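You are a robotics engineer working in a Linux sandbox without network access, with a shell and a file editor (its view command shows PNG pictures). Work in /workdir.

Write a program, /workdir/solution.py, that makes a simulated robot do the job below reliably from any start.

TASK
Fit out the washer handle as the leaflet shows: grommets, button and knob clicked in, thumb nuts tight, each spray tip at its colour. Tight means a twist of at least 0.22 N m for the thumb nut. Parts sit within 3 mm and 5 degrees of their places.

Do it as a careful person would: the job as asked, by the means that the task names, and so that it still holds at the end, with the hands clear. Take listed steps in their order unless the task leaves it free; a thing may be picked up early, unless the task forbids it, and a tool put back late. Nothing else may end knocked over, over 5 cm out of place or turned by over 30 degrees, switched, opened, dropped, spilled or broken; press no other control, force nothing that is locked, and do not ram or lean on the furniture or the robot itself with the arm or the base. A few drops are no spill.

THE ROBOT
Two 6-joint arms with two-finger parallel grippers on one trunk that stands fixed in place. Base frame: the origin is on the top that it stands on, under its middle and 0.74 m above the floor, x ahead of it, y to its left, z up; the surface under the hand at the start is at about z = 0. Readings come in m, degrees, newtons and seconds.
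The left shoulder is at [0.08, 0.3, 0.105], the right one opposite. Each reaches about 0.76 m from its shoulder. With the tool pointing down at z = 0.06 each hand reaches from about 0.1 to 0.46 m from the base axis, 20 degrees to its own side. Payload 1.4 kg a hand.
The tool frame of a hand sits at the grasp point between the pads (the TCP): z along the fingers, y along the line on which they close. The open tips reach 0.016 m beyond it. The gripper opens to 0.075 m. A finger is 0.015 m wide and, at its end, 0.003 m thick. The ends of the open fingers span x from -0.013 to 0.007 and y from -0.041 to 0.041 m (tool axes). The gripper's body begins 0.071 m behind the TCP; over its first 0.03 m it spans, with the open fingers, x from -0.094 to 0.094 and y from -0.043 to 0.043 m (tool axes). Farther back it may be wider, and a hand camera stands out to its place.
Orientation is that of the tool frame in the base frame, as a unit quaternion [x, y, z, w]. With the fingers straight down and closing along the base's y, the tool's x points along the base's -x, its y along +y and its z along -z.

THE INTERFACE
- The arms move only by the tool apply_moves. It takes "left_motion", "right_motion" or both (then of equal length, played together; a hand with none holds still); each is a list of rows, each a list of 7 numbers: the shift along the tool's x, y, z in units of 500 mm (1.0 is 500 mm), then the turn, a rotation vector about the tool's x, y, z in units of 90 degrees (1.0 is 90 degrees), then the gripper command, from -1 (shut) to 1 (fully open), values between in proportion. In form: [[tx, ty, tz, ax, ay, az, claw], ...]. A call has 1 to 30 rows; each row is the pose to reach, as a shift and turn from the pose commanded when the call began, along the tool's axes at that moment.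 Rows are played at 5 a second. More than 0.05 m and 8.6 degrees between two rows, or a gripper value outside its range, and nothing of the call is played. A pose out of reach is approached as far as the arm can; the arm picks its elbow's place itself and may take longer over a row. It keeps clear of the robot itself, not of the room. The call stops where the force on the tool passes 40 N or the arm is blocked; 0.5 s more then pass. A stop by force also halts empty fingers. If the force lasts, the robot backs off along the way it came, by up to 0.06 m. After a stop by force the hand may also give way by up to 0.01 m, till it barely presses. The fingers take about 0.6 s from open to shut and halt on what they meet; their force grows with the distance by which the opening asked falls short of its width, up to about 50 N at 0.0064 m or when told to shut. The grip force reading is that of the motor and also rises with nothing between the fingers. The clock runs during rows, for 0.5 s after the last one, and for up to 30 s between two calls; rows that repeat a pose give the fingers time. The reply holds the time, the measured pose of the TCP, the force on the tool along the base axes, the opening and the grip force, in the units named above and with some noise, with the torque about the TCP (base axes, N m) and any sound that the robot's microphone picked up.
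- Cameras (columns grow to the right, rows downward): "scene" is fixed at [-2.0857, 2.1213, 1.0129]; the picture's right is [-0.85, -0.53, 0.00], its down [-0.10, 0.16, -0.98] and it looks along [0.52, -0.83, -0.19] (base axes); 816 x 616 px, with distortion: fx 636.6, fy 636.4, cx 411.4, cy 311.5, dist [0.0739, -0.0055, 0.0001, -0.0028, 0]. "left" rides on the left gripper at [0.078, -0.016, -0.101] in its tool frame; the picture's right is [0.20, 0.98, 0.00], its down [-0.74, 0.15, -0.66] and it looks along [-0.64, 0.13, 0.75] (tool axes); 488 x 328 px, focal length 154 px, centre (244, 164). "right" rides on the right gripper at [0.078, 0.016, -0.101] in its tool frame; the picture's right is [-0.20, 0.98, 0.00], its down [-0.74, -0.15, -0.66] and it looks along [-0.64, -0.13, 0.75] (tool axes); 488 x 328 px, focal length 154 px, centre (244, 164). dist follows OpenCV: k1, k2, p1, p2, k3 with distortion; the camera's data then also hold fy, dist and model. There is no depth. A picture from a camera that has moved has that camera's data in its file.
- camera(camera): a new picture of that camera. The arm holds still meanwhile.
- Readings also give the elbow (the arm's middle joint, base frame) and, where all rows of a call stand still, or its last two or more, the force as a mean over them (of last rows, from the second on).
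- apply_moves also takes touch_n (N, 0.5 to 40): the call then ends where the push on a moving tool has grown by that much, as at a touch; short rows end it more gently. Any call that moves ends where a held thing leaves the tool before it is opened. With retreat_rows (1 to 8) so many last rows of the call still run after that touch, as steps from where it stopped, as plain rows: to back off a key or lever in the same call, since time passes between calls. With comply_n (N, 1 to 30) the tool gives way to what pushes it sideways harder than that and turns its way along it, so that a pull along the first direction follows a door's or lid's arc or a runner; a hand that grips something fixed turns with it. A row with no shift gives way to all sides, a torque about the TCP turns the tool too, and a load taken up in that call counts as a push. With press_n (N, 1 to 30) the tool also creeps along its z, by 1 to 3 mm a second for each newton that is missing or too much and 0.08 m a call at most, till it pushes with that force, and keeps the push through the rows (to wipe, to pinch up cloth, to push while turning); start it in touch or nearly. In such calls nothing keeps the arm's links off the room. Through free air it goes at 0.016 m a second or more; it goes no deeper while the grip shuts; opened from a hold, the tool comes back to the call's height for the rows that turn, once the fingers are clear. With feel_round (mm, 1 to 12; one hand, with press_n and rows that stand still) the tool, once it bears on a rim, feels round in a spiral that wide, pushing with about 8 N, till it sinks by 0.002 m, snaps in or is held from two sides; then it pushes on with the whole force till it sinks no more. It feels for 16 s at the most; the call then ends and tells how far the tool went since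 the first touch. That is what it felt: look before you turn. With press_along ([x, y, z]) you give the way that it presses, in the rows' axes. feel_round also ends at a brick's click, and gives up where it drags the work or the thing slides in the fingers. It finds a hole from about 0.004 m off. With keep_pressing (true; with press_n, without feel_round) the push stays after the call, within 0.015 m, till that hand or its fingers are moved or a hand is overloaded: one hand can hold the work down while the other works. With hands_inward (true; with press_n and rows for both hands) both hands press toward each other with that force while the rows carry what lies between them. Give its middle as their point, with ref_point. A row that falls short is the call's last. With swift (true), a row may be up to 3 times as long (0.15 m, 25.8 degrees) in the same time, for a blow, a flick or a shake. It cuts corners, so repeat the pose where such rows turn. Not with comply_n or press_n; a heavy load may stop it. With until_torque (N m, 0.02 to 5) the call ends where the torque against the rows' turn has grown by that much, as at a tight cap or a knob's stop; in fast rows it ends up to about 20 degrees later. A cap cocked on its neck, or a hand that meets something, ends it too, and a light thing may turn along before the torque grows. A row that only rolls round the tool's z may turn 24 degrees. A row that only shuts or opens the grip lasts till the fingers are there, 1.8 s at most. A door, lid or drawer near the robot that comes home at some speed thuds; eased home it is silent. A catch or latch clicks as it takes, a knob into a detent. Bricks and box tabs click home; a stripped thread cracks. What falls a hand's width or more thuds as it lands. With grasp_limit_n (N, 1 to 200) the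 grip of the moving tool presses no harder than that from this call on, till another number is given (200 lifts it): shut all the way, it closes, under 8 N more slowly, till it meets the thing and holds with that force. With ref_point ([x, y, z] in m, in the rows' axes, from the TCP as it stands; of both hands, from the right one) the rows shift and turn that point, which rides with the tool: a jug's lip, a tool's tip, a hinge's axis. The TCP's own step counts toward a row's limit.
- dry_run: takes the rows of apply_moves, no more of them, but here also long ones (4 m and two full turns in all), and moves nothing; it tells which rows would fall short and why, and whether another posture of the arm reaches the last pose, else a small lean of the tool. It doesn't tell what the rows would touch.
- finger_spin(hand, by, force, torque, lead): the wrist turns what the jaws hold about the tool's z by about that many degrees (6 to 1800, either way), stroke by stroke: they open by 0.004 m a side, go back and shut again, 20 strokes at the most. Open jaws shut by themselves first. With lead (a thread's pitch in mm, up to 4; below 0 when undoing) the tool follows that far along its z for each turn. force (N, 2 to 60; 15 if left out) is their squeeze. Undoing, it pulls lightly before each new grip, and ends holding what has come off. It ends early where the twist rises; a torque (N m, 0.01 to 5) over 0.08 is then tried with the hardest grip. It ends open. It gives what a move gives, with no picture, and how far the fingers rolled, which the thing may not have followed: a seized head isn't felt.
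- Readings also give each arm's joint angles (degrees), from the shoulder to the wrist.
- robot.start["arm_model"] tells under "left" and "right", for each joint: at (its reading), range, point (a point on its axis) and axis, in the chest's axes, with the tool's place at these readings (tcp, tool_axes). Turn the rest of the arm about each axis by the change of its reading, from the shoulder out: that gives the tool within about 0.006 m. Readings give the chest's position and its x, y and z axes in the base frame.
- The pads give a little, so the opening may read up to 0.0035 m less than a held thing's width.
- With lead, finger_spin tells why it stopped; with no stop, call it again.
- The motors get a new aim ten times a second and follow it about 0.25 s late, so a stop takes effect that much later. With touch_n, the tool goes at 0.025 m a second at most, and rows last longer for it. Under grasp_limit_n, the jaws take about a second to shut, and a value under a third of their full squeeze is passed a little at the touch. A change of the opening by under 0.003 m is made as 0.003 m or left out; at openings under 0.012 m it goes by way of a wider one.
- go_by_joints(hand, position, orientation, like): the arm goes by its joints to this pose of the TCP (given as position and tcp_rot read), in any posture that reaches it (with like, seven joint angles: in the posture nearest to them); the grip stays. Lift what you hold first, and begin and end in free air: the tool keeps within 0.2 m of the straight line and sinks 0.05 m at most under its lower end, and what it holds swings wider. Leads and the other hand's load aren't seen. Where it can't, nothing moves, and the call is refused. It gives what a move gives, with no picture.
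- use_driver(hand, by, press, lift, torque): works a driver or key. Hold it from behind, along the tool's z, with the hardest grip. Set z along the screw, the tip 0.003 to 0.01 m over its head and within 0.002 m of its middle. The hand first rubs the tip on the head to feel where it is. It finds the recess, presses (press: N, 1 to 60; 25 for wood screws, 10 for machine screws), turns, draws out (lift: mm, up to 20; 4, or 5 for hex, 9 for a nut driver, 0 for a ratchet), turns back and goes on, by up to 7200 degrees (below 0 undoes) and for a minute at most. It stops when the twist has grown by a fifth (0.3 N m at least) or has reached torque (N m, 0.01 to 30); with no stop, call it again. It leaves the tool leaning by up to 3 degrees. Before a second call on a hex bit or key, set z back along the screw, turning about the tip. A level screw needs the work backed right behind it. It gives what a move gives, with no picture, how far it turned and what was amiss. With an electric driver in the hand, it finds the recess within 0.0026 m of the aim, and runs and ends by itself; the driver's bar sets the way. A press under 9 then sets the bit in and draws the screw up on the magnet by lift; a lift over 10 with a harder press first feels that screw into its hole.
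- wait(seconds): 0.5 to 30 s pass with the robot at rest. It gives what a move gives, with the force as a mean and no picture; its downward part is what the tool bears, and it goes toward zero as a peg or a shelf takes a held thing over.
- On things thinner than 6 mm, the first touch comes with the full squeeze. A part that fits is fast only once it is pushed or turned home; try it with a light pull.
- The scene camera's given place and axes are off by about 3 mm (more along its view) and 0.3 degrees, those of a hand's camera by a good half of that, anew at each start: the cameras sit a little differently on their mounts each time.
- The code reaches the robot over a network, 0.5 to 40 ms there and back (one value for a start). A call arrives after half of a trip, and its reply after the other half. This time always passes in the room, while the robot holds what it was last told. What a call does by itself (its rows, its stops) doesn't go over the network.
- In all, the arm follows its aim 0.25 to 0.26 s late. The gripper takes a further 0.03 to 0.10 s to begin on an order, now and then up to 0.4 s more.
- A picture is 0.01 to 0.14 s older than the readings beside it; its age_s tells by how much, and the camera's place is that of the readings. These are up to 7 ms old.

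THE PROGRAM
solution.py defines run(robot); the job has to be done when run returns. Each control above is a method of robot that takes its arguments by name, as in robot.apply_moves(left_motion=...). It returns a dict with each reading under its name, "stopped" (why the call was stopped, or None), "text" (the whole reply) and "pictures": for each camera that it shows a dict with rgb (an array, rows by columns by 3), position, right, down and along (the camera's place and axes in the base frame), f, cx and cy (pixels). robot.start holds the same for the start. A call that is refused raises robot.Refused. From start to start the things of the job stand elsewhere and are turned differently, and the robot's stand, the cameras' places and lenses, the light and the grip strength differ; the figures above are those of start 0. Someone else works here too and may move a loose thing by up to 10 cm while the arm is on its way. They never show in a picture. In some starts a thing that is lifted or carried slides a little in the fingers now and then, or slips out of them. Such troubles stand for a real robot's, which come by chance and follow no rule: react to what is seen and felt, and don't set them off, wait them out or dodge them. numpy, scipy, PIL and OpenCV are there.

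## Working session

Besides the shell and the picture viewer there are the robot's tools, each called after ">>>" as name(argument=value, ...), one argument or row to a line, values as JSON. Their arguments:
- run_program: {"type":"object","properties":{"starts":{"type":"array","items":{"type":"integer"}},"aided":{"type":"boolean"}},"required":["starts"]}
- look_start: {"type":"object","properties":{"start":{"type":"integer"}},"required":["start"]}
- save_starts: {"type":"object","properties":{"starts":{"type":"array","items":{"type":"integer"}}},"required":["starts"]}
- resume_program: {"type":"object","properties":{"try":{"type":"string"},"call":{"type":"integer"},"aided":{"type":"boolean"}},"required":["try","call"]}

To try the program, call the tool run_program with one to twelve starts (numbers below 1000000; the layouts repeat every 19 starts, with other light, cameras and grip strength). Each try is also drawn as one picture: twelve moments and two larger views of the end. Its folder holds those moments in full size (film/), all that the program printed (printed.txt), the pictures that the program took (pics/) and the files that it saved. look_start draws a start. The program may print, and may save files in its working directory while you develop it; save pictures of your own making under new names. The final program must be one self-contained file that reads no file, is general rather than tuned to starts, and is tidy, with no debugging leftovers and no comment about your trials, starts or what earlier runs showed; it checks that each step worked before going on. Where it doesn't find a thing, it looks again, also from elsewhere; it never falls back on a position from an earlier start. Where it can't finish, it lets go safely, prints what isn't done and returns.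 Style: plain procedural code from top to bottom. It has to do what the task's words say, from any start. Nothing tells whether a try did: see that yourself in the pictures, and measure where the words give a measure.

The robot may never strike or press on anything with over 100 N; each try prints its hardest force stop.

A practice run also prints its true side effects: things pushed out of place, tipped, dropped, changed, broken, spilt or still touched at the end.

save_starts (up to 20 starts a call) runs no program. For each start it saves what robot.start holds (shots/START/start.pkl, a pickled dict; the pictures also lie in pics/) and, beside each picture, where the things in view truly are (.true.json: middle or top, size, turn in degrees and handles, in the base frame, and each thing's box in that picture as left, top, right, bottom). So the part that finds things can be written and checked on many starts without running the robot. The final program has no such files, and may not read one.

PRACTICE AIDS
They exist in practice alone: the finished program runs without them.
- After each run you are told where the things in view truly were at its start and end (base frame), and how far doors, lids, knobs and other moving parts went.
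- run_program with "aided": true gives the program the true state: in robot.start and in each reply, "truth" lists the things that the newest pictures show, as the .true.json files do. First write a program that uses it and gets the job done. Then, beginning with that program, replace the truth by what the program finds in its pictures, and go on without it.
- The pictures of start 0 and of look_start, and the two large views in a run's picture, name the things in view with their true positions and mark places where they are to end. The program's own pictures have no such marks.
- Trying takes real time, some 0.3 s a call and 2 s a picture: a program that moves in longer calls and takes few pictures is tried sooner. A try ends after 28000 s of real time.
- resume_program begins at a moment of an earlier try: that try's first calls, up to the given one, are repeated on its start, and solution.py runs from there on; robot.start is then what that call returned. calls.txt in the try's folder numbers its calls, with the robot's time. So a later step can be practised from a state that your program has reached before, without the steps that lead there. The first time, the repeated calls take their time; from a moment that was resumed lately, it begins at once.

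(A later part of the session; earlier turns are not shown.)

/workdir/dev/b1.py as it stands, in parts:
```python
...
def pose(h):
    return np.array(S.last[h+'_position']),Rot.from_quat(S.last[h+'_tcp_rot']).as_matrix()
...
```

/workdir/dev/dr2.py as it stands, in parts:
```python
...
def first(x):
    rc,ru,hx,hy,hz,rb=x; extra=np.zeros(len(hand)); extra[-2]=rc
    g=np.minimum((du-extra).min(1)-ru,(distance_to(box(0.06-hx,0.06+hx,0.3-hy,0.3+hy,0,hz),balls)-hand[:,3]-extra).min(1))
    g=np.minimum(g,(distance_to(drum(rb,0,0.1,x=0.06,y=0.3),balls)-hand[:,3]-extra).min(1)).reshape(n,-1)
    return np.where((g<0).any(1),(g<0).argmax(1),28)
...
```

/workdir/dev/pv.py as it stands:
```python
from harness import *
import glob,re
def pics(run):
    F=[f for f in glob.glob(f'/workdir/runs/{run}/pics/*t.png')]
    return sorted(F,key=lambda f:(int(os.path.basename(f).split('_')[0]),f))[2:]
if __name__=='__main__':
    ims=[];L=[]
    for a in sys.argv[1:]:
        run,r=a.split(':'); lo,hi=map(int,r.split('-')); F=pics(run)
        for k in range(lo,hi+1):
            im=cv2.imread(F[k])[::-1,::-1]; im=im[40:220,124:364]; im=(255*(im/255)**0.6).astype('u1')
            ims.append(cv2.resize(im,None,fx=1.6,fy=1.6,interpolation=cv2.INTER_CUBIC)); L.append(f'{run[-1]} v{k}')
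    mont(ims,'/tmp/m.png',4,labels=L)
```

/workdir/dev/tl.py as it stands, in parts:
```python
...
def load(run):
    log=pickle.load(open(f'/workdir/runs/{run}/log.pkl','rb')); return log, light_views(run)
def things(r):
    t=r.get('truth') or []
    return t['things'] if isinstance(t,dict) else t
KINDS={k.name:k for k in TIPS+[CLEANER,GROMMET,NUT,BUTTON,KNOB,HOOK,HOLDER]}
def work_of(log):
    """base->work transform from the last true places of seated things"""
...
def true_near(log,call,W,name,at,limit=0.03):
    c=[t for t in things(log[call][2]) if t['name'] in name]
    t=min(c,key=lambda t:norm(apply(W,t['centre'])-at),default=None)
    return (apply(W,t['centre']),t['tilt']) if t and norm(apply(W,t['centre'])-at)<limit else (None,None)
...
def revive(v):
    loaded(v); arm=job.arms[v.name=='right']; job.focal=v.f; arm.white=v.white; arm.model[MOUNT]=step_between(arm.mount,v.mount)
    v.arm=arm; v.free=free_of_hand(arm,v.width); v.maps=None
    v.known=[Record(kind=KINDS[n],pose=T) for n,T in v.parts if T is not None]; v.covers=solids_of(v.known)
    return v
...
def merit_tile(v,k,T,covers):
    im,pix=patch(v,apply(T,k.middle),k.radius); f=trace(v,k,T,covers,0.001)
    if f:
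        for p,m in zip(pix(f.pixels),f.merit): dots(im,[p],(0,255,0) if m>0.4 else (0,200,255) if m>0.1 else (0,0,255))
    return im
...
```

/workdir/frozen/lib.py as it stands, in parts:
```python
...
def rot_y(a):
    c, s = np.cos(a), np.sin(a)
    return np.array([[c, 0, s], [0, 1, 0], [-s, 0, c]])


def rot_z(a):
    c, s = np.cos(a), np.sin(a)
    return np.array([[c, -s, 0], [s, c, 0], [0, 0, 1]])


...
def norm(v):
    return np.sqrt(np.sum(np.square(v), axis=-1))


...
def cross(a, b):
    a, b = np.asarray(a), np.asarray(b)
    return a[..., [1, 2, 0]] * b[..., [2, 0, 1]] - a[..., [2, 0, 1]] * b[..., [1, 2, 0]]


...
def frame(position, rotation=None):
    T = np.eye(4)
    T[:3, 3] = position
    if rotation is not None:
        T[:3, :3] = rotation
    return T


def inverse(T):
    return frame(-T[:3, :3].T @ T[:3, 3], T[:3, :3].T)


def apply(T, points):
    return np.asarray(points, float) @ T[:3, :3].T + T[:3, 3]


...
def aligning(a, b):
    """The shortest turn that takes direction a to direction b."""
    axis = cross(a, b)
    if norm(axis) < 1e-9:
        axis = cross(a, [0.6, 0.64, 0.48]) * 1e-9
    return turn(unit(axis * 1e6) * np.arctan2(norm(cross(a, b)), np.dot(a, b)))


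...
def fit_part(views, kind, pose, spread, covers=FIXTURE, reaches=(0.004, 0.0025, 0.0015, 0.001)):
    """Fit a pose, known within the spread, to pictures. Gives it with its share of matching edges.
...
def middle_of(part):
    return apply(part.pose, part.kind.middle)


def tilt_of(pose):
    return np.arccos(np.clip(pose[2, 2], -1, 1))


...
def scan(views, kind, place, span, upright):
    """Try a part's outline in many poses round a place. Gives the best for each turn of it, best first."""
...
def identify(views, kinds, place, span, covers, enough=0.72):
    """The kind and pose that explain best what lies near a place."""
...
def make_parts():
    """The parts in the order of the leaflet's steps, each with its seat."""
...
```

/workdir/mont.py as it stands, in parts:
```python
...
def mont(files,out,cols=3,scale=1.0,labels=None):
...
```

```bash
cd /workdir/dev; cat > _e.py <<'E'
from tl import *
log,views=load('033_start99')
W=work_of(log)
last=None
for i,(n,k,r) in enumerate(log):
    for t in things(r):
        if 'holder' in t['name']:
            p=apply(W,t['centre'])*1e3
            if last is None or norm(p-last)>0.7:
                print(i,n,p.round(1),t.get('tilt'),t.get('yaw'),t.get('size')); last=p
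print(apply(make_parts()[8].seat,HOLDER.middle)*1e3)
E
python _e.py; python pv.py 033_start99:110-127
```

```text
0 start [128.4 245.4  38. ] 0 -89.0 [0.044, 0.082, 0.052]
452 apply_moves [126.4 245.4  70. ] 0 -89.0 [0.044, 0.082, 0.052]
454 apply_moves [ -38.4 -149.1   98. ] 1 -91.0 [0.044, 0.082, 0.052]
455 camera [ -38.4 -150.1   98. ] 1 -91.0 [0.044, 0.082, 0.052]
456 apply_moves [ -36.4 -147.1   97. ] 1 -90.0 [0.044, 0.082, 0.052]
458 apply_moves [ -36.4 -147.1  101. ] 1 -90.0 [0.044, 0.082, 0.052]
459 apply_moves [ -35.4 -148.1  101. ] 2 -90.0 [0.044, 0.082, 0.052]
460 apply_moves [ -36.4 -146.1  101. ] 1 -90.0 [0.044, 0.082, 0.052]
461 apply_moves [ -34.4 -148.1  101. ] 2 -90.0 [0.044, 0.082, 0.052]
462 apply_moves [ -34.4 -147.1  101. ] 2 -90.0 [0.044, 0.082, 0.052]
463 apply_moves [ -35.4 -146.1  101. ] 1 -90.0 [0.044, 0.082, 0.052]
464 apply_moves [ -36.4 -145.1   93. ] 1 -90.0 [0.044, 0.082, 0.052]
466 apply_moves [ -36.4 -146.1   97. ] 1 -90.0 [0.044, 0.082, 0.052]
468 apply_moves [ -36.4 -146.1  103. ] 1 -90.0 [0.044, 0.082, 0.052]
469 apply_moves [ -37.4 -146.1  104. ] 1 -90.0 [0.044, 0.082, 0.052]
470 apply_moves [ -37.4 -147.1  104. ] 1 -90.0 [0.044, 0.082, 0.052]
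471 apply_moves [ -36.4 -147.1  104. ] 1 -90.0 [0.044, 0.082, 0.052]
472 apply_moves [ -37.4 -146.1  104. ] 1 -90.0 [0.044, 0.082, 0.052]
473 apply_moves [ -36.4 -148.1  104. ] 1 -90.0 [0.044, 0.082, 0.052]
474 apply_moves [ -38.4 -146.1  104. ] 1 -90.0 [0.044, 0.082, 0.052]
475 apply_moves [ -36.4 -148.1  104. ] 1 -90.0 [0.044, 0.082, 0.052]
477 apply_moves [ -36.4 -147.1  104. ] 1 -90.0 [0.044, 0.082, 0.052]
478 apply_moves [ -37.4 -147.1  100. ] 0 -90.0 [0.044, 0.082, 0.052]
479 apply_moves [ -38.4 -146.1  100. ] 0 -90.0 [0.044, 0.082, 0.052]
481 apply_moves [ -35.4 -149.1  100. ] 1 -90.0 [0.044, 0.082, 0.052]
482 apply_moves [ -38.4 -146.1  100. ] 0 -90.0 [0.044, 0.082, 0.052]
484 apply_moves [ -34.4 -149.1  100. ] 1 -90.0 [0.044, 0.082, 0.052]
485 apply_moves [ -35.4 -148.1  105. ] 1 -90.0 [0.044, 0.082, 0.052]
487 apply_moves [ -35.4 -148.1   99. ] 0 -90.0 [0.044, 0.082, 0.052]
489 apply_moves [ -39.4 -146.1   99. ] 1 -90.0 [0.044, 0.082, 0.052]
490 apply_moves [ -34.4 -149.1   98. ] 0 -90.0 [0.044, 0.082, 0.052]
491 apply_moves [ -37.4 -146.1   99. ] 1 -90.0 [0.044, 0.082, 0.052]
492 apply_moves [ -37.4 -147.1   99. ] 1 -90.0 [0.044, 0.082, 0.052]
493 apply_moves [ -35.4 -149.1   99. ] 0 -90.0 [0.044, 0.082, 0.052]
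494 apply_moves [ -37.4 -147.1   99. ] 1 -90.0 [0.044, 0.082, 0.052]
495 apply_moves [ -37.4 -147.1   93. ] 2 -90.0 [0.044, 0.082, 0.052]
497 apply_moves [ -35.4 -147.1   91. ] 4 -90.0 [0.044, 0.082, 0.052]
499 apply_moves [ -36.4 -146.1   92. ] 4 -91.0 [0.044, 0.082, 0.052]
500 apply_moves [ -33.4 -146.1   89. ] 11 -91.0 [0.044, 0.082, 0.052]
501 apply_moves [ -36.4 -143.1   89. ] 12 -91.0 [0.044, 0.082, 0.052]
503 apply_moves [ -37.4 -145.1   92. ] 12 -89.0 [0.044, 0.082, 0.052]
504 apply_moves [ -36.4 -147.1   92. ] 12 -89.0 [0.044, 0.082, 0.052]
505 apply_moves [ -35.4 -147.1   89. ] 11 -90.0 [0.044, 0.082, 0.052]
509 apply_moves [ -37.4 -145.1   92. ] 12 -92.0 [0.044, 0.082, 0.052]
510 apply_moves [ -35.4 -148.1   92. ] 12 -92.0 [0.044, 0.082, 0.052]
511 apply_moves [ -36.4 -147.1   92. ] 12 -92.0 [0.044, 0.082, 0.052]
512 apply_moves [ -37.4 -146.1   90. ] 12 -92.0 [0.044, 0.082, 0.052]
513 apply_moves [ -37.4 -146.1   89. ] 12 -92.0 [0.044, 0.082, 0.052]
514 apply_moves [ -37.4 -146.1   90. ] 12 -92.0 [0.044, 0.082, 0.052]
516 apply_moves [ -36.4 -144.1   92. ] 12 -88.0 [0.044, 0.082, 0.052]
517 apply_moves [ -35.4 -147.1   92. ] 12 -88.0 [0.044, 0.082, 0.052]
518 apply_moves [ -37.4 -145.1   92. ] 13 -88.0 [0.044, 0.082, 0.052]
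519 apply_moves [ -35.4 -147.1   92. ] 12 -88.0 [0.044, 0.082, 0.052]
521 apply_moves [ -37.4 -144.1   92. ] 13 -88.0 [0.044, 0.082, 0.052]
522 apply_moves [ -35.4 -146.1   92. ] 12 -88.0 [0.044, 0.082, 0.052]
523 apply_moves [ -35.4 -146.1   89. ] 12 -88.0 [0.044, 0.082, 0.052]
527 apply_moves [ -37.4 -145.1   91. ] 13 -94.0 [0.044, 0.082, 0.052]
528 apply_moves [ -36.4 -148.1   91. ] 12 -94.0 [0.044, 0.082, 0.052]
529 apply_moves [ -35.4 -148.1   89. ] 12 -94.0 [0.044, 0.082, 0.052]
530 apply_moves [ -34.4 -148.1   88. ] 14 -94.0 [0.044, 0.082, 0.052]
531 apply_moves [ -36.4 -146.1   89. ] 14 -94.0 [0.044, 0.082, 0.052]
533 apply_moves [ -36.4 -143.1   93. ] 15 -86.0 [0.044, 0.082, 0.052]
534 apply_moves [ -35.4 -145.1   93. ] 15 -86.0 [0.044, 0.082, 0.052]
535 apply_moves [ -36.4 -145.1   93. ] 16 -86.0 [0.044, 0.082, 0.052]
536 apply_moves [ -37.4 -144.1   88. ] 15 -86.0 [0.044, 0.082, 0.052]
537 apply_moves [ -36.4 -144.1   88. ] 15 -86.0 [0.044, 0.082, 0.052]
540 apply_moves [ -37.4 -147.1   95. ] 15 -96.0 [0.044, 0.082, 0.052]
541 apply_moves [ -35.4 -147.1   95. ] 15 -96.0 [0.044, 0.082, 0.052]
542 apply_moves [ -35.4 -147.1   88. ] 16 -96.0 [0.044, 0.082, 0.052]
547 apply_moves [ -27.4 -149.1   85. ] 22 -97.0 [0.044, 0.082, 0.052]
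675 apply_moves [ -26.4 -148.    84. ] 19 -96.0 [0.044, 0.082, 0.052]
753 apply_moves [ -27.4 -148.1   84. ] 19 -96.0 [0.044, 0.082, 0.052]
767 apply_moves [ -27.4 -148.1   83. ] 18 -94.0 [0.044, 0.082, 0.052]
792 apply_moves [ -28.4 -147.1   83. ] 18 -93.0 [0.044, 0.082, 0.052]
836 apply_moves [ -28.4 -146.1   83. ] 17 -93.0 [0.044, 0.082, 0.052]
931 apply_moves [ -34.5 -135.1   82. ] 20 -79.0 [0.044, 0.082, 0.052]
943 apply_moves [ -34.5 -135.1   81. ] 20 -79.0 [0.044, 0.082, 0.052]
944 apply_moves [ -34.5 -134.1   81. ] 20 -79.0 [0.044, 0.082, 0.052]
973 apply_moves [ -34.5 -134.1   82. ] 20 -79.0 [0.044, 0.082, 0.052]
1016 apply_moves [ -47.5 -125.1   72. ] 0 -28.0 [0.044, 0.082, 0.052]
1090 apply_moves [ -45.5 -123.1  106. ] 0 -28.0 [0.044, 0.082, 0.052]
1091 apply_moves [ -35.4 -146.1   99. ] 0 -90.0 [0.044, 0.082, 0.052]
1093 apply_moves [ -36.4 -145.1   99. ] 0 -90.0 [0.044, 0.082, 0.052]
1094 apply_moves [ -35.4 -145.1   99. ] 0 -90.0 [0.044, 0.082, 0.052]
1095 apply_moves [ -35.4 -145.1  100. ] 1 -90.0 [0.044, 0.082, 0.052]
1096 apply_moves [ -36.4 -145.1  100. ] 0 -90.0 [0.044, 0.082, 0.052]
1098 apply_moves [ -35.4 -145.1  100. ] 1 -91.0 [0.044, 0.082, 0.052]
1100 apply_moves [ -36.4 -145.1  100. ] 0 -90.0 [0.044, 0.082, 0.052]
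1101 apply_moves [ -36.4 -145.1   85. ] 2 -90.0 [0.044, 0.082, 0.052]
1103 apply_moves [ -36.4 -146.1   73. ] 1 -90.0 [0.044, 0.082, 0.052]
1104 apply_moves [ -36.4 -146.1   72. ] 1 -90.0 [0.044, 0.082, 0.052]
1105 apply_moves [ -36.4 -146.1   73. ] 1 -90.0 [0.044, 0.082, 0.052]
1108 apply_moves [ -36.4 -146.1   72. ] 0 -90.0 [0.044, 0.082, 0.052]
1155 apply_moves [ -37.4 -146.1   72. ] 0 -90.0 [0.044, 0.082, 0.052]
1164 apply_moves [ -37.4 -145.1   72. ] 0 -90.0 [0.044, 0.082, 0.052]
1216 apply_moves [ -38.4 -145.1   72. ] 0 -91.0 [0.044, 0.082, 0.052]
1234 apply_moves [ -38.4 -144.1   72. ] 0 -91.0 [0.044, 0.082, 0.052]
[ -37.   -145.     71.85]
```

View /tmp/m.png

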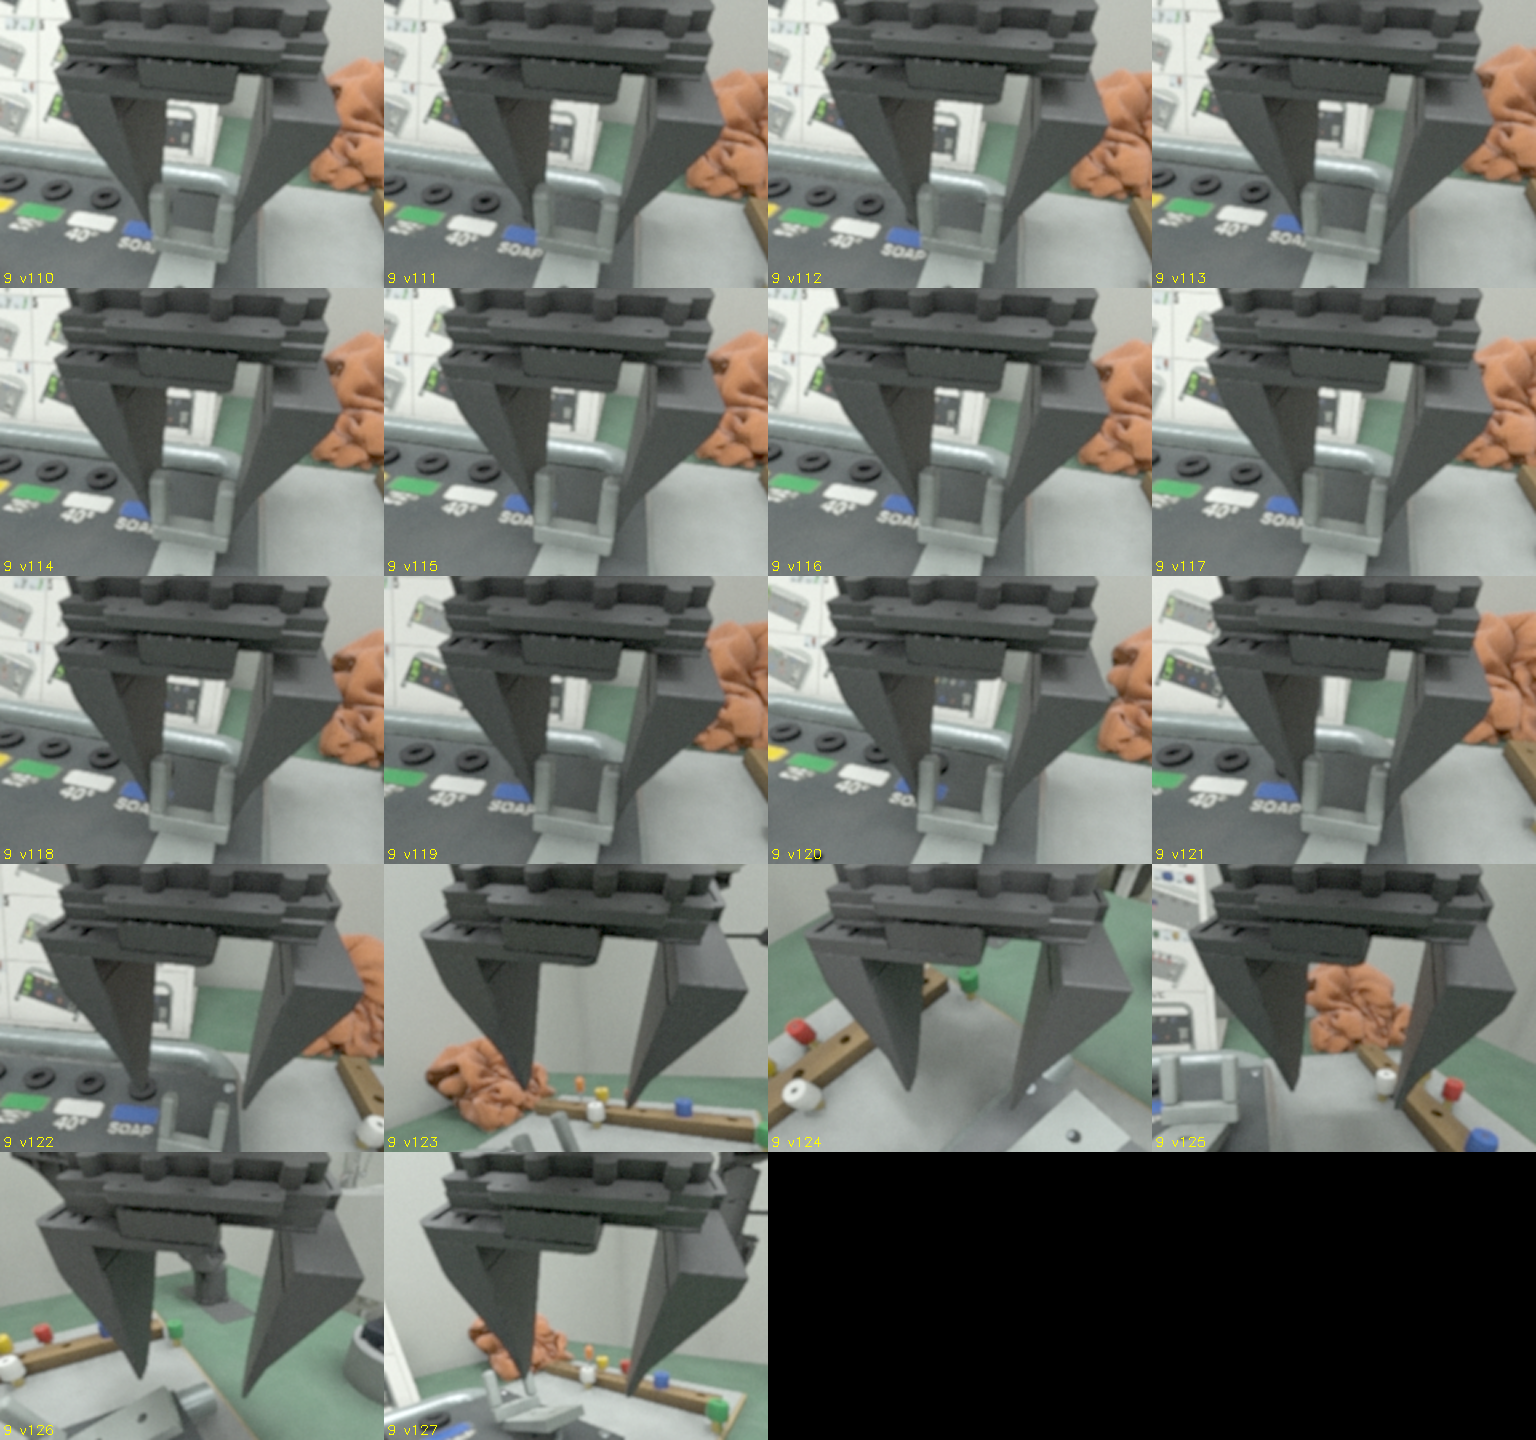

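```bash
cd /workdir/dev; cat trace.py; python trace.py 033_start97 952 960; cat > _e.py <<'E'
from tl import *
log,views=load('033_start97')
for i in (954,956,957):
    n,k,r=log[i]; M=np.array(k['right_motion']); print(i); print((np.c_[M[:,:3]*500,M[:,3:6]*90]).round(1)[-7:]); print(r['text'][:300])
E
python _e.py
```

```text
from harness import *; library(globals())
def load_log(run):
    p=f'/workdir/runs/{run}/'
    if not os.path.exists(p+'light.pkl'):
        L=pickle.load(open(p+'log.pkl','rb'))
        pickle.dump([(n,k,{a:b for a,b in r.items() if a not in('pictures','truth')}) for n,k,r in L],open(p+'light.pkl','wb'))
    return pickle.load(open(p+'light.pkl','rb'))
def trace(run):
    L=load_log(run); job.heard=[]; job.left,job.right=job.arms=make_arm('left',1),make_arm('right',-1); out=[]
    for i,(n,k,r) in enumerate(L):
        if 'left_position' not in r: continue
        before={a.name:a.q for a in job.arms}; take_readings(r)
        for a in job.arms:
            if n=='go_by_joints' and k['hand']==a.name: a.T=frame(k['position'],Rotation.from_quat(k['orientation']).as_matrix())
            elif a.name+'_motion' in k:
                row=np.array(k[a.name+'_motion'][-1]); old=solve_joints(a.side,a.T); a.T=a.T@frame(row[:3]*0.5,turn(row[3:6]*np.pi/2))
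                out.append(Record(i=i,name=a.name,side=a.side,aim=solve_joints(a.side,a.T),old=old,q=a.q,q0=before[a.name],rows=len(k[a.name+'_motion']),force=a.force,width=a.width,stopped=r['stopped'],text=r['text']))
    return out
if __name__=='__main__':
    np.set_printoptions(precision=2,suppress=True,linewidth=220,floatmode='fixed')
    O=trace(sys.argv[1])
    for a,b in zip(sys.argv[2::2],sys.argv[3::2]):
        for o in O:
            if int(a)<=o.i<=int(b): print(o.i,o.name[0],o.rows,'q',(o.q/DEG).round(0).astype(int),'lead',(o.aim-o.q)/DEG,'dq',(o.q-o.q0)/DEG,'F',o.force.round().astype(int),'STOP' if o.stopped else '')
954
[[ -22.9 -185.     0.5    0.7    2.9  -53. ]
 [ -23.8 -200.7    0.4    0.6    3.2  -57.7]
 [ -20.6 -201.4   20.1   -1.1    5.2  -57.6]
 [ -17.8 -201.7   34.    -2.4    6.6  -57.5]
 [ -15.6 -201.9   43.8   -3.3    7.6  -57.4]
 [ -13.8 -202.6   58.6   -3.6    8.   -57.4]
 [ -13.8 -202.6   58.6   -3.6    8.   -57.4]]

956
[[-3.  -2.1 -2.1  3.   0.2  0.6]
 [-3.2 -2.1  5.   3.1  0.2  0.6]
 [-3.3 -2.2  9.8  3.2  0.2  0.6]
 [-3.4 -2.2 12.9  3.3  0.3  0.6]
 [-3.5 -2.2 15.1  3.3  0.3  0.6]
 [-3.5 -2.2 15.1  3.3  0.3  0.6]]

957
[[ 0.2 -1.  -6.9  0.1 -0.8 -0.1]
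 [ 0.2 -1.  -6.9  0.1 -0.8 -0.1]]
Traceback (most recent call last):
  File "/workdir/dev/trace.py", line 21, in <module>
    O=trace(sys.argv[1])
  File "/workdir/dev/trace.py", line 17, in trace
    out.append(Record(i=i,name=a.name,side=a.side,aim=solve_joints(a.side,a.T),old=old,q=a.q,q0=before[a.name],rows=len(k[a.name+'_motion']),force=a.force,width=a.width,stopped=r['stopped'],text=r['text']))
                                                                                                                                                   ^^^^^^^
AttributeError: 'Record' object has no attribute 'force'
```

```bash
cd /workdir/dev; cat full.py; cat aid.py | head -120; sed -n 140,336p ../src/p2_scene.py | sed -n 95,200p
```

```text
_run=run
def out_of_time(): return job.reply['clock']>CAP
def experiment(robot):
    try: _run(robot)
    finally: note(end=True)
    T=[]
    for L in robot.truths[::-1][:14]:
        for t in L:
            if t['name'] in PART_NAMES and not any(o['name']==t['name'] and norm(np.array(o['centre'])-t['centre'])<0.008 for o in T): T.append(dict(t,at=to_work(t['centre'])))
    bad=[]
    for p in job.parts if T else []:
        want=apply(p.seat,p.kind.middle); c=[t for t in T if t['name'] in p.kind.name]
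        t=min(c,key=lambda t:norm(t['at']-want)) if c else None
        if t is None or norm(t['at']-want)>0.03: bad.append(p.kind.name+' unseen')
        elif norm((t['at']-want)[:2])>0.003 or abs((t['at']-want)[2])>0.002 or t['tilt']>3: bad.append('%s %s t%d'%(p.kind.name,((t['at']-want)*1e3).round(),t['tilt']))
    N=open('notes.txt').read()
    print('VERDICT',bad,{k:N.count(k) for k in ('pick ','enter ','NOT ENT','NO WAY','NO PLAN','STOP','OFF','SLIP','UNFIT','stock','examine','thud','pop') if N.count(k)})
_snapshot=snapshot
LIGHT=[]
def snapshot(arm):
    v=_snapshot(arm); v.light=dict(k=len(LIGHT),name=arm.name,call=len(job.robot.log)-1,f=v.f,centre=v.centre,width=v.width,q=v.q); LIGHT.append(v.light); return v
_look=look
def look(arm,learn=True):
    v=_look(arm,learn); v.light.update(pose=v.pose,fitted=v.fitted,white=arm.white,tool=tool_pose(arm),mount=camera_mount(arm),parts=[(p.kind.name,p.pose) for p in job.parts]); return v
def truth_raw(name):
    for t in job.robot.truths[::-1]:
        o=[x for x in t if x['name']==name]
        if o: return o
    return []
def to_work(p,h=None):
    h=h or truth_raw('washer handle')[0]
    return rot_z(-(h['yaw']+90)*DEG)@(np.array(p)-[h['centre'][0],h['centre'][1],0])+[0.024,0,0]
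PART_NAMES=('spray tip','hose hook','gun holder','tip cleaner','grommet','thumb nut','stop button','soap knob')
LINE=[]
def note(*a,view=None,end=False,**k):
    if not hasattr(job,'robot'): return
    if view is not None and k.get('fit'): view.light.setdefault('fits',[]).append((k['tag'],*k['fit']))
    LINE.extend(('['+' '.join('%.1f'%x for x in v)+']') if isinstance(v,np.ndarray) else str(v) for v in a)
    if end and LINE: open('notes.txt','a').write('#%d v%d '%(len(job.robot.log),len(LIGHT))+' '.join(LINE)+'\n'); LINE.clear()
def learn_from(view, weight):
    arm = view.arm
    arm.sightings.append(sighting(view, weight))
    if len(arm.sightings) > 60:
        del arm.sightings[job.random.integers(14, 44)]
    calibrate(arm, 3 if len(arm.sightings) < 6 else 1)


def place_camera(view):
    """Find the camera's pose in a picture: near where it is expected, or else farther round. Gives the fit's weight."""
    expect_camera(view)
    expected, fits = view.pose, []
    blur = np.sqrt(np.trace(view.doubt[:3, :3]) / 0.16 ** 2 + np.trace(view.doubt[3:, 3:])) * view.f
    for leeway, widest, handicap in ((2, 2.2 * blur, 0.0), (12, max(2.2 * blur, 10), 0.1)):
        if all(fit[0] < 0.7 for fit in fits):
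            view.pose, reaches = expected, [r for r in (14, 9, 6, 4) if r < widest] + [3, 2, 1.5]
            weight, hits, share = fit_camera(view, expected, view.doubt * leeway, reaches)
            fits.append(((share - handicap) * (hits > 24), weight, view.pose))
    share, weight, pose = max(fits, key=lambda fit: fit[0])
    view.fitted = share > 0.45
    view.pose = pose if view.fitted else expected
    note(*["UNFIT %d %.2f" % (hits, share)] * (not view.fitted), *["wide"] * bool(view.fitted and pose is not fits[0][2]))
    return weight


def look(arm, learn=True):
    """Take a picture, find the camera's pose in it and correct the arm's calibration by that."""
    view = snapshot(arm)
    weight = place_camera(view)
    if view.fitted and learn:
        learn_from(view, weight)
    arm.fix = view.pose @ inverse(camera_model(arm, view.q, view.lag, view.torque, arm.model)[0])
    return view


def recalibrate(arm, views):
    """Fit the arm's first pictures again, now that its calibration tells well where to search."""
    weights = [place_camera(view) for view in views]
    arm.sightings = [sighting(view, weight) for view, weight in zip(views, weights) if view.fitted] or arm.sightings
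    arm.fix = np.eye(4)
    calibrate(arm)
    calibrate(arm)


def sight_fingers(view):
    """Learn from the open fingers' outline how the camera sits on the hand."""
    arm = view.arm
    own = Record(image=view.image, f=view.f, centre=view.centre, free=np.ones_like(view.free), covers=[],
                 pose=camera_mount(arm))
    edges = finger_edges(arm.side, view.width)
    weight, _, share = fit_camera(own, own.pose, np.diag(MODEL_SPREAD[MOUNT] ** 2), (4, 3, 2, 1.5), edges)
    if share > 0.75:
        arm.finger_sightings.append((step_between(arm.mount, own.pose), weight / 12))


def top_view(view, xs, ys, z):
    grid = np.stack(np.broadcast_arrays(xs[:, None], ys[None, :], z), -1)
    pixels, depth = project(view, grid)
    return np.where(in_sight(view, pixels, depth)[..., None], sample(view.image, pixels), np.float32(70))


def find_panel(arm):
    """Find the panel by its row of coloured labels, with no calibration to go by. Gives the view."""
    view = snapshot(arm)
    cell, expected, guesses = 0.003, view.pose, []
    pattern = np.full((14, 92, 3), 62, np.float32)
    for k, colour in enumerate(LABEL_COLOURS[::-1]):
        left = round(39 + (k - 2) * 0.05 / cell)
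        pattern[4:10, left:left + 14] = colour
    xs, ys = np.arange(-0.15, 0.25, cell), np.arange(-0.4, 0.4, cell)
    spread = np.array([0, 0, 0.008, 3 * DEG, 3 * DEG, 5 * DEG])
    for attempt in range(240):
        near = guesses[attempt % 4][1] if attempt >= 120 else expected
        view.pose = nudged(near, job.random.normal(size=6) * spread * (0.3 if attempt >= 120 else 1))
        match = cv2.matchTemplate(top_view(view, xs, ys, PANEL_Z), pattern, cv2.TM_CCOEFF_NORMED)
        _, score, _, (column, row) = cv2.minMaxLoc(np.nan_to_num(match))
        guesses.append((score, shifted(view.pose, [LABEL_X - xs[row] - 6.5 * cell, -ys[column] - 45.5 * cell, 0])))
        guesses.sort(key=lambda guess: -guess[0])
    fits, labels = [], frame([LABEL_X, 0, PANEL_Z])
    for k, tilt in enumerate(np.arange(-9, 9.1, 1.5) * DEG):
        view.pose, start = expected, labels @ frame([0, 0, 0], rot_y(tilt)) @ inverse(labels) @ guesses[k % 3][1]
        fits.append((*fit_camera(view, start, view.doubt, (20, 15, 10, 7, 5, 4, 3, 2, 1.5)[k % 2:]), view.pose))
    weight, hits, share, view.pose = max(fits, key=lambda fit: fit[1])
    if guesses[0][0] < 0.5 or hits < 150 or share < 0.6:
        return None
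    view.fitted = True
    learn_from(view, weight)
    calibrate(arm, 3)
    return view


def make_arm(name, side):
    right, along = unit(np.array([0.2028 * side, 0.9792, 0])), unit(np.array([-0.643, 0.1332 * side, 0.7541]))
    right = unit(right - along * (right @ along))
    mean = MODEL_MEAN.copy()
    mean[:2] = [-0.3, -0.1]
    return Record(name=name, side=side, q=None, aim=None, lag=np.zeros(6), claw=1.0, anchored=False, calls=0,
                  parked=False, fix=np.eye(4), mean=mean, model=mean.copy(), spread=MODEL_SPREAD.copy(),
                  doubt=np.diag(MODEL_SPREAD ** 2), sightings=[], finger_sightings=[], held=None, grip=None,
                  first_grip=None, failures=[], white=None,
                  mount=frame([0.078, -0.0161 * side, -0.1013], np.c_[right, cross(along, right), along]))
```

```bash
cd /workdir/dev; cat > bp.py <<'E'
from tl import *
import time
# bracket pivot test: in-hand fits with pitch hypotheses against the true tilt
for run in sys.argv[1:]:
    log,views=load(run); W=work_of(log); first=None
    for v in views:
        for tag,name,T in getattr(v,'fits',[]):
            if name not in ('hose hook','gun holder'): continue
            if tag=='grip': first=inverse(v.tool)@T
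            if tag!='hand' or first is None: continue
            k=KINDS[name]; c,tilt=true_near(log,v.call,W,name,apply(T,k.middle))
            if c is None or abs(T[0,3]-STUD_X)>0.02: continue
            revive(v); out=[]
            sign=np.sign((v.tool[:3,:3]@cross([0,1,0],first[:3,3]-[0,0,0.011]))[2])
            for pitch in (0,4,8,12,16):
                swing=frame([0,0,0.011],rot_y(sign*pitch*DEG))@frame([0,0,-0.011])
                f=fit_part([v],k,v.tool@swing@first,CARRIED,FIXTURE+v.covers); out.append(f)
            b=max(out,key=lambda f:f.share)
            print(run[-8:],v.k,name[:4],'true t%2d z%.0f'%(tilt,c[2]*1e3),'old t%.0f z%.1f'%(tilt_of(T)/DEG,(T[2,3]-PANEL_Z)*1e3),' '.join('%.2f'%f.share for f in out),'best t%.0f z%.1f'%(tilt_of(b.pose)/DEG,(b.pose[2,3]-PANEL_Z)*1e3),'<<<' if b is not out[0] else '')
            v.image=v.maps=None
E
python bp.py 033_start99 033_start95 033_start96 033_start97 033_start98 033_start100 033_start103 033_start107 033_start127 033_start149
```

```text
_start99 102 hose true t 2 z101 old t2 z26.1 0.73 0.74 0.18 0.14 0.11 best t2 z27.6 <<<
_start99 103 hose true t 2 z86 old t2 z12.8 0.59 0.59 0.17 0.14 0.12 best t2 z12.8 
_start99 104 hose true t 0 z74 old t0 z0.0 0.75 0.74 0.17 0.14 0.11 best t0 z0.0 
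_start99 108 gun  true t 1 z98 old t1 z26.0 0.74 0.75 0.67 0.56 0.50 best t3 z29.3 <<<
_start99 109 gun  true t 1 z93 old t1 z20.5 0.70 0.72 0.66 0.57 0.53 best t2 z23.8 <<<
_start99 110 gun  true t 1 z97 old t1 z24.2 0.69 0.71 0.66 0.57 0.57 best t1 z27.4 <<<
_start99 111 gun  true t 1 z104 old t2 z30.4 0.73 0.75 0.66 0.60 0.56 best t2 z33.6 <<<
_start99 112 gun  true t 1 z105 old t2 z31.9 0.75 0.74 0.67 0.58 0.56 best t2 z31.9 
_start99 113 gun  true t 2 z93 old t1 z19.7 0.68 0.70 0.65 0.52 0.51 best t3 z23.3 <<<
_start99 114 gun  true t 4 z91 old t1 z16.6 0.61 0.78 0.77 0.64 0.57 best t4 z21.0 <<<
_start99 115 gun  true t12 z89 old t1 z8.1 0.46 0.50 0.65 0.84 0.81 best t12 z22.3 <<<
_start99 116 gun  true t12 z89 old t1 z7.4 0.45 0.47 0.64 0.85 0.84 best t11 z21.6 <<<
_start99 117 gun  true t12 z90 old t1 z7.4 0.42 0.46 0.60 0.85 0.85 best t11 z21.7 <<<
_start99 118 gun  true t12 z89 old t1 z7.0 0.46 0.48 0.62 0.86 0.85 best t11 z21.3 <<<
_start99 119 gun  true t14 z89 old t1 z5.5 0.37 0.41 0.51 0.81 0.84 best t14 z23.0 <<<
_start99 120 gun  true t16 z88 old t1 z4.8 0.41 0.44 0.51 0.81 0.85 best t15 z22.9 <<<
_start99 121 gun  true t16 z88 old t1 z4.8 0.38 0.39 0.51 0.82 0.87 best t16 z22.8 <<<
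_start99 253 gun  true t 0 z99 old t1 z25.9 0.87 0.82 0.72 0.60 0.56 best t1 z25.9 
_start99 254 gun  true t 2 z85 old t1 z13.3 0.82 0.78 0.67 0.56 0.52 best t1 z13.3 
_start99 255 gun  true t 1 z73 old t0 z0.5 0.78 0.73 0.67 0.53 0.49 best t0 z0.5 
_start95 88 hose true t 3 z101 old t3 z26.3 0.80 0.80 0.17 0.15 0.13 best t3 z26.3 
_start95 89 hose true t 2 z84 old t2 z11.2 0.69 0.65 0.16 0.14 0.12 best t2 z11.2 
_start95 90 hose true t 1 z74 old t0 z0.3 0.77 0.75 0.15 0.13 0.13 best t0 z0.3 
_start95 96 gun  true t 2 z100 old t2 z28.5 0.89 0.86 0.66 0.46 0.47 best t2 z28.5 
_start95 97 gun  true t 1 z83 old t1 z12.4 0.87 0.84 0.67 0.49 0.48 best t1 z12.4 
_start95 98 gun  true t 1 z72 old t0 z0.7 0.74 0.69 0.54 0.47 0.42 best t0 z0.7 
_start96 87 hose true t 2 z105 old t1 z30.1 0.91 0.91 0.79 0.64 0.51 best t1 z30.1 
_start96 88 hose true t 3 z85 old t3 z12.9 0.81 0.81 0.68 0.53 0.46 best t3 z12.9 
_start96 89 hose true t 1 z74 old t0 z0.1 0.78 0.76 0.66 0.51 0.42 best t0 z0.1 
_start96 93 gun  true t 0 z99 old t1 z26.8 0.90 0.88 0.72 0.61 0.48 best t1 z26.8 
_start96 94 gun  true t 2 z86 old t2 z14.2 0.89 0.87 0.70 0.59 0.50 best t2 z14.2 
_start96 95 gun  true t 1 z72 old t0 z0.5 0.75 0.75 0.60 0.52 0.49 best t0 z0.5 
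_start97 87 hose true t 2 z101 old t2 z26.5 0.70 0.66 0.19 0.16 0.14 best t2 z26.5 
_start97 88 hose true t 2 z85 old t3 z12.7 0.54 0.49 0.17 0.15 0.14 best t3 z12.7 
_start97 89 hose true t 1 z74 old t1 z0.5 0.67 0.66 0.16 0.15 0.13 best t1 z0.5 
_start97 93 gun  true t 0 z97 old t0 z25.3 0.87 0.85 0.70 0.59 0.52 best t0 z25.3 
_start97 94 gun  true t 3 z83 old t2 z11.3 0.82 0.79 0.63 0.58 0.45 best t2 z11.3 
_start97 95 gun  true t 1 z72 old t0 z0.4 0.71 0.69 0.61 0.59 0.53 best t0 z0.4 
_start98 92 hose true t 3 z101 old t1 z27.0 0.74 0.75 0.68 0.58 0.49 best t2 z29.9 <<<
_start98 93 hose true t 1 z86 old t2 z13.4 0.67 0.67 0.59 0.53 0.47 best t2 z13.4 
_start98 94 hose true t 1 z75 old t0 z0.9 0.68 0.69 0.63 0.51 0.43 best t2 z3.8 <<<
_start98 98 gun  true t 1 z101 old t1 z27.9 0.78 0.76 0.34 0.40 0.39 best t1 z27.9 
_start98 99 gun  true t 1 z100 old t1 z27.4 0.81 0.79 0.36 0.39 0.36 best t1 z27.4 
_start98 100 gun  true t 1 z104 old t1 z31.5 0.77 0.76 0.40 0.40 0.31 best t1 z31.5 
_start98 101 gun  true t 1 z99 old t1 z26.1 0.78 0.75 0.28 0.38 0.39 best t1 z26.1 
_start98 102 gun  true t 1 z104 old t1 z30.9 0.79 0.77 0.37 0.35 0.29 best t1 z30.9 
_start98 103 gun  true t 1 z87 old t1 z14.8 0.72 0.70 0.31 0.33 0.32 best t1 z14.8 
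_start98 104 gun  true t 0 z72 old t1 z-0.1 0.63 0.59 0.28 0.26 0.26 best t1 z-0.1 
start100 86 hose true t 3 z102 old t2 z26.6 0.83 0.82 0.16 0.14 0.12 best t2 z26.6 
start100 87 hose true t 2 z87 old t2 z14.1 0.74 0.73 0.17 0.15 0.13 best t2 z14.1 
start100 88 hose true t 1 z74 old t1 z-0.0 0.75 0.75 0.17 0.14 0.11 best t1 z-0.0 
start100 94 gun  true t 0 z98 old t1 z26.4 0.88 0.85 0.69 0.60 0.48 best t1 z26.4 
start100 95 gun  true t 2 z87 old t2 z15.1 0.86 0.84 0.66 0.59 0.49 best t2 z15.1 
start100 96 gun  true t 1 z74 old t0 z2.0 0.80 0.79 0.65 0.57 0.46 best t0 z2.0 
start103 94 hose true t 2 z103 old t2 z27.6 0.87 0.88 0.76 0.62 0.49 best t1 z30.3 <<<
start103 95 hose true t 2 z102 old t2 z26.8 0.92 0.92 0.82 0.70 0.50 best t2 z26.8 
start103 96 hose true t 2 z107 old t2 z31.3 0.87 0.89 0.78 0.64 0.47 best t0 z34.0 <<<
start103 97 hose true t 4 z84 old t3 z11.6 0.82 0.81 0.65 0.49 0.40 best t3 z11.6 
start103 98 hose true t 1 z74 old t0 z-0.2 0.79 0.76 0.69 0.53 0.39 best t0 z-0.2 
start103 102 gun  true t 1 z98 old t1 z25.1 0.85 0.90 0.76 0.60 0.51 best t2 z27.8 <<<
start103 103 gun  true t 1 z98 old t1 z25.3 0.87 0.87 0.76 0.58 0.52 best t2 z28.0 <<<
start103 104 gun  true t 2 z85 old t1 z13.3 0.81 0.79 0.70 0.55 0.48 best t1 z13.3 
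start103 105 gun  true t 1 z73 old t0 z-0.1 0.79 0.76 0.65 0.52 0.46 best t0 z-0.1 
start107 83 hose true t 3 z103 old t2 z28.6 0.92 0.90 0.77 0.60 0.51 best t2 z28.6 
start107 84 hose true t 1 z85 old t2 z12.9 0.83 0.80 0.67 0.54 0.48 best t2 z12.9 
start107 85 hose true t 1 z74 old t0 z0.9 0.84 0.80 0.66 0.54 0.46 best t0 z0.9 
start107 89 gun  true t 1 z98 old t1 z25.9 0.89 0.87 0.71 0.60 0.48 best t1 z25.9 
start107 90 gun  true t 1 z98 old t1 z25.9 0.90 0.88 0.75 0.61 0.49 best t1 z25.9 
start107 91 gun  true t 1 z86 old t1 z13.6 0.88 0.86 0.69 0.59 0.49 best t1 z13.6 
start107 92 gun  true t 1 z72 old t0 z0.3 0.76 0.73 0.61 0.50 0.50 best t0 z0.3 
start127 102 hose true t 2 z101 old t2 z25.8 0.91 0.91 0.44 0.14 0.13 best t2 z25.8 
start127 103 hose true t 2 z101 old t2 z25.9 0.91 0.90 0.36 0.13 0.12 best t2 z25.9 
start127 104 hose true t 1 z86 old t2 z12.3 0.79 0.76 0.20 0.14 0.14 best t2 z12.3 
start127 105 hose true t 0 z74 old t0 z-0.5 0.80 0.79 0.17 0.13 0.13 best t0 z-0.5 
start127 109 gun  true t 1 z100 old t0 z27.9 0.82 0.78 0.25 0.27 0.15 best t0 z27.9 
start127 110 gun  true t 1 z84 old t2 z12.8 0.84 0.54 0.25 0.26 0.17 best t2 z12.8 
start127 111 gun  true t 0 z72 old t0 z-0.1 0.77 0.76 0.32 0.20 0.31 best t0 z-0.1 
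start149 91 hose true t 2 z101 old t2 z25.8 0.90 0.89 0.80 0.62 0.46 best t2 z25.8 
start149 92 hose true t 1 z87 old t1 z13.4 0.88 0.88 0.78 0.52 0.40 best t1 z13.4 
start149 93 hose true t 1 z74 old t1 z0.2 0.83 0.78 0.72 0.52 0.43 best t1 z0.2 
start149 97 gun  true t 0 z96 old t1 z22.3 0.86 0.84 0.72 0.56 0.50 best t1 z22.3 
start149 98 gun  true t 2 z88 old t2 z14.0 0.87 0.83 0.71 0.54 0.51 best t2 z14.0 
start149 99 gun  true t 1 z73 old t0 z-0.1 0.82 0.78 0.70 0.55 0.49 best t0 z-0.1 
```

```bash
cd /workdir/dev; cat ed.py; cat > _e.py <<'E'
from tl import *
import time
log,views=load('033_start97')
V=[revive(views[k]) for k in (190,191)]
for span in (0.012,0.026):
    t=time.time(); f=identify(V,[CLEANER],np.array([0.1985,-0.2386,0.021]),span,FIXTURE,0.8); print(span,f.share,middle_of(f)*1e3,tilt_of(f.pose)/DEG,time.time()-t)
np.save('/tmp/cl.npy',f.pose)
log,views=load('033_start99')
W=work_of(log)
old=postures
def new(kind, upright):
    angles = (-20, 20) if kind.turns == 1 else (25, 48, 135)
    leaning = [np.array([np.sin(a * DEG), 0, np.cos(a * DEG)]) for a in angles]
    for up in [UP] if upright else kind.rests[1:] + leaning:
        count = 24 if kind.turns == 1 else 12 if abs(up[2]) < 0.99 else 36 // kind.turns // 3 * 6 if kind.turns else 1
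        for k in range(count if kind.turns != 6 or abs(up[2]) < 0.99 else 2):
            yield rot_z(2 * np.pi * k / count) @ aligning(up, UP)
print(len(HOLDER.rests),len(HOOK.rests))
for ks in ((125,126),(123,124),(127,128,129,130),(173,174),(180,181)):
    V=[revive(views[k]) for k in ks]
    for postures in (old,new):
        t=time.time(); f=identify(V,[HOLDER],np.array([-0.037,-0.145,0.075]),0.012,FIXTURE,0.8); print(ks,'%.2f'%f.share,middle_of(f)*1e3,'%.0f'%(tilt_of(f.pose)/DEG),'%.1f s'%(time.time()-t),true_near(log,V[0].call,W,'gun holder',middle_of(f),0.1))
E
python _e.py
```

```text
def sub(path, old, new, count=1):
    path='/workdir/src/'+[f for f in __import__('os').listdir('/workdir/src') if f.startswith(path)][0]
    s=open(path).read(); assert s.count(old)>=1, (path, old[:70]); assert count==0 or s.count(old)==1, ('ambiguous',path,old[:70]); open(path,'w').write(s.replace(old,new))
def between(path, first, last, new):
    path='/workdir/src/'+[f for f in __import__('os').listdir('/workdir/src') if f.startswith(path)][0]
    s=open(path).read(); a=s.index(first); b=s.index(last,a+1) if last else len(s); open(path,'w').write(s[:a]+new+s[b:])
0.012 0.4811715784186165 [ 204.1372 -248.4466   18.3923] 130.8647192173234 0.2510702610015869
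0.026 0.8074212075246541 [ 210.1002 -249.8212    8.6484] 87.55703995655232 0.49034953117370605
5 5
(125, 126) 0.30 [ -33.3271 -160.5854   71.7201] 0 0.6 s (array([-0.0274, -0.1491,  0.085 ]), 22)
(125, 126) 0.30 [ -33.3271 -160.5854   71.7201] 0 0.6 s (array([-0.0274, -0.1491,  0.085 ]), 22)
(123, 124) 0.49 [ -59.8151 -142.9274   51.0791] 157 0.6 s (array([-0.0274, -0.1491,  0.085 ]), 22)
(123, 124) 0.49 [ -59.8151 -142.9274   51.0791] 157 0.6 s (array([-0.0274, -0.1491,  0.085 ]), 22)
(127, 128, 129, 130) 0.25 [ -32.6022 -141.4486   71.5525] 1 1.0 s (array([-0.0274, -0.1491,  0.085 ]), 22)
(127, 128, 129, 130) 0.25 [ -32.6022 -141.4486   71.5525] 1 0.9 s (array([-0.0274, -0.1491,  0.085 ]), 22)
(173, 174) 0.38 [ -18.1233 -144.8344   64.1301] 88 0.7 s (array([-0.0264, -0.148 ,  0.084 ]), 19)
(173, 174) 0.38 [ -18.1233 -144.8344   64.1301] 88 0.7 s (array([-0.0264, -0.148 ,  0.084 ]), 19)
(180, 181) 0.36 [ -40.8807 -141.7503   72.8865] 2 0.7 s (array([-0.0264, -0.148 ,  0.084 ]), 19)
(180, 181) 0.36 [ -40.8807 -141.7503   72.8865] 2 0.6 s (array([-0.0264, -0.148 ,  0.084 ]), 19)
```

```bash
cd /workdir/dev; cat > _e.py <<'E'
from tl import *
import time
log,views=load('033_start99')
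W=work_of(log)
def postures(kind, upright):
    angles = (-20, 20) if kind.turns == 1 else (25, 48, 135)
    leaning = [np.array([np.sin(a * DEG), 0, np.cos(a * DEG)]) for a in angles]
    for up in [UP] if upright else kind.rests[1:] + leaning:
        count = 24 if kind.turns == 1 else 12 if abs(up[2]) < 0.99 else 36 // kind.turns // 3 * 6 if kind.turns else 1
        for k in range(count if kind.turns != 6 or abs(up[2]) < 0.99 else 2):
            yield rot_z(2 * np.pi * k / count) @ aligning(up, UP)
ims=[]
for ks in ((125,126),(123,124),(173,174),(180,181)):
    V=[revive(views[k]) for k in ks]
    T=frame([-0.027,-0.1485,0.0845],rot_z(-6*DEG)@rot_y(20*DEG))@frame(-HOLDER.middle)
    f=fit_part(V,HOLDER,T,LYING,FIXTURE,(0.006, 0.005, 0.004, 0.0025, 0.0015, 0.001)); print(ks,f.share,middle_of(f)*1e3,tilt_of(f.pose)/DEG,f.pose[:3,2])
    for r,P in scan(V,HOLDER,np.array([-0.037,-0.145,0.075]),0.027,False)[:8]: print('   %.2f'%r,(apply(P,HOLDER.middle)*1e3).round(),'%.0f'%(tilt_of(P)/DEG),P[:3,0].round(2))
    for v in V: ims.append(cv2.resize(merit_tile(v,HOLDER,f.pose,FIXTURE),None,fx=2,fy=2))
mont(ims,'/tmp/m.png',4)
E
python _e.py
```

```text
(125, 126) 0.7627917477912227 [ -29.4388 -146.9092   85.7174] 21.052688913889494 [ 0.3559 -0.0484  0.9333]
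   0.55 [ -21. -141.   52.] 149 [-0.74  0.43  0.52]
   0.55 [ -25. -169.   65.] 90 [0.99 0.08 0.08]
   0.55 [ -17. -161.   87.] 90 [-0. -0. -1.]
   0.53 [ -21. -161.   87.] 90 [-0. -0. -1.]
   0.53 [ -29. -169.   65.] 90 [0.9  0.43 0.08]
   0.53 [ -29. -137.   52.] 149 [-0.82  0.22  0.52]
   0.52 [ -17. -145.   87.] 90 [-0.  0. -1.]
   0.52 [ -17. -157.   52.] 149 [ 0.6  -0.6   0.52]
(123, 124) 0.7718058702929225 [ -29.4812 -146.7802   85.4774] 21.429587165657374 [ 0.3624 -0.0467  0.9309]
   0.56 [ -61. -141.   52.] 149 [-0.82  0.22  0.52]
   0.54 [ -25. -169.   65.] 90 [0.98 0.18 0.08]
   0.53 [ -33. -149.   65.] 90 [ 0.98 -0.18  0.08]
   0.52 [ -37. -165.   65.] 90 [0.99 0.08 0.08]
   0.52 [ -45. -141.   65.] 90 [ 0.9  -0.43  0.08]
   0.51 [ -49. -137.   65.] 90 [-0.98 -0.18  0.08]
   0.51 [ -61. -145.   52.] 149 [-0.74  0.43  0.52]
   0.51 [ -45. -145.   52.] 149 [-0.85  0.    0.52]
(173, 174) 0.8511238123540076 [ -28.5775 -145.7949   84.3813] 19.06585331637116 [ 0.3247 -0.0354  0.9451]
   0.62 [ -17. -145.   65.] 90 [0.99 0.08 0.08]
   0.59 [  -9. -141.   87.] 90 [-0.  0. -1.]
   0.59 [ -25. -161.   65.] 90 [0.94 0.33 0.08]
   0.59 [ -13. -149.   87.] 90 [-0.  0. -1.]
   0.57 [ -13. -137.   87.] 90 [-0.  0. -1.]
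   0.56 [ -13. -137.   87.] 90 [ 0.  0. -1.]
   0.56 [ -25. -145.   65.] 90 [ 0.98 -0.18  0.08]
   0.56 [ -21. -129.   65.] 90 [ 0.9  -0.43  0.08]
(180, 181) 0.6781408239588049 [ -28.5535 -145.6702   83.5007] 18.515982318052945 [ 0.3128 -0.0549  0.9482]
   0.63 [ -21. -137.   65.] 90 [ 0.98 -0.18  0.08]
   0.60 [ -49. -149.   52.] 149 [-0.85  0.    0.52]
   0.59 [ -21. -145.   65.] 90 [0.99 0.08 0.08]
   0.58 [ -17. -149.   87.] 90 [-0.  0. -1.]
   0.57 [ -13. -141.   65.] 90 [-0.99  0.08  0.08]
   0.56 [ -13. -129.   65.] 90 [-0.08 -0.99  0.08]
   0.56 [ -21. -145.   65.] 90 [ 0.9  -0.43  0.08]
   0.56 [ -17. -149.   87.] 90 [-0.  0. -1.]
```

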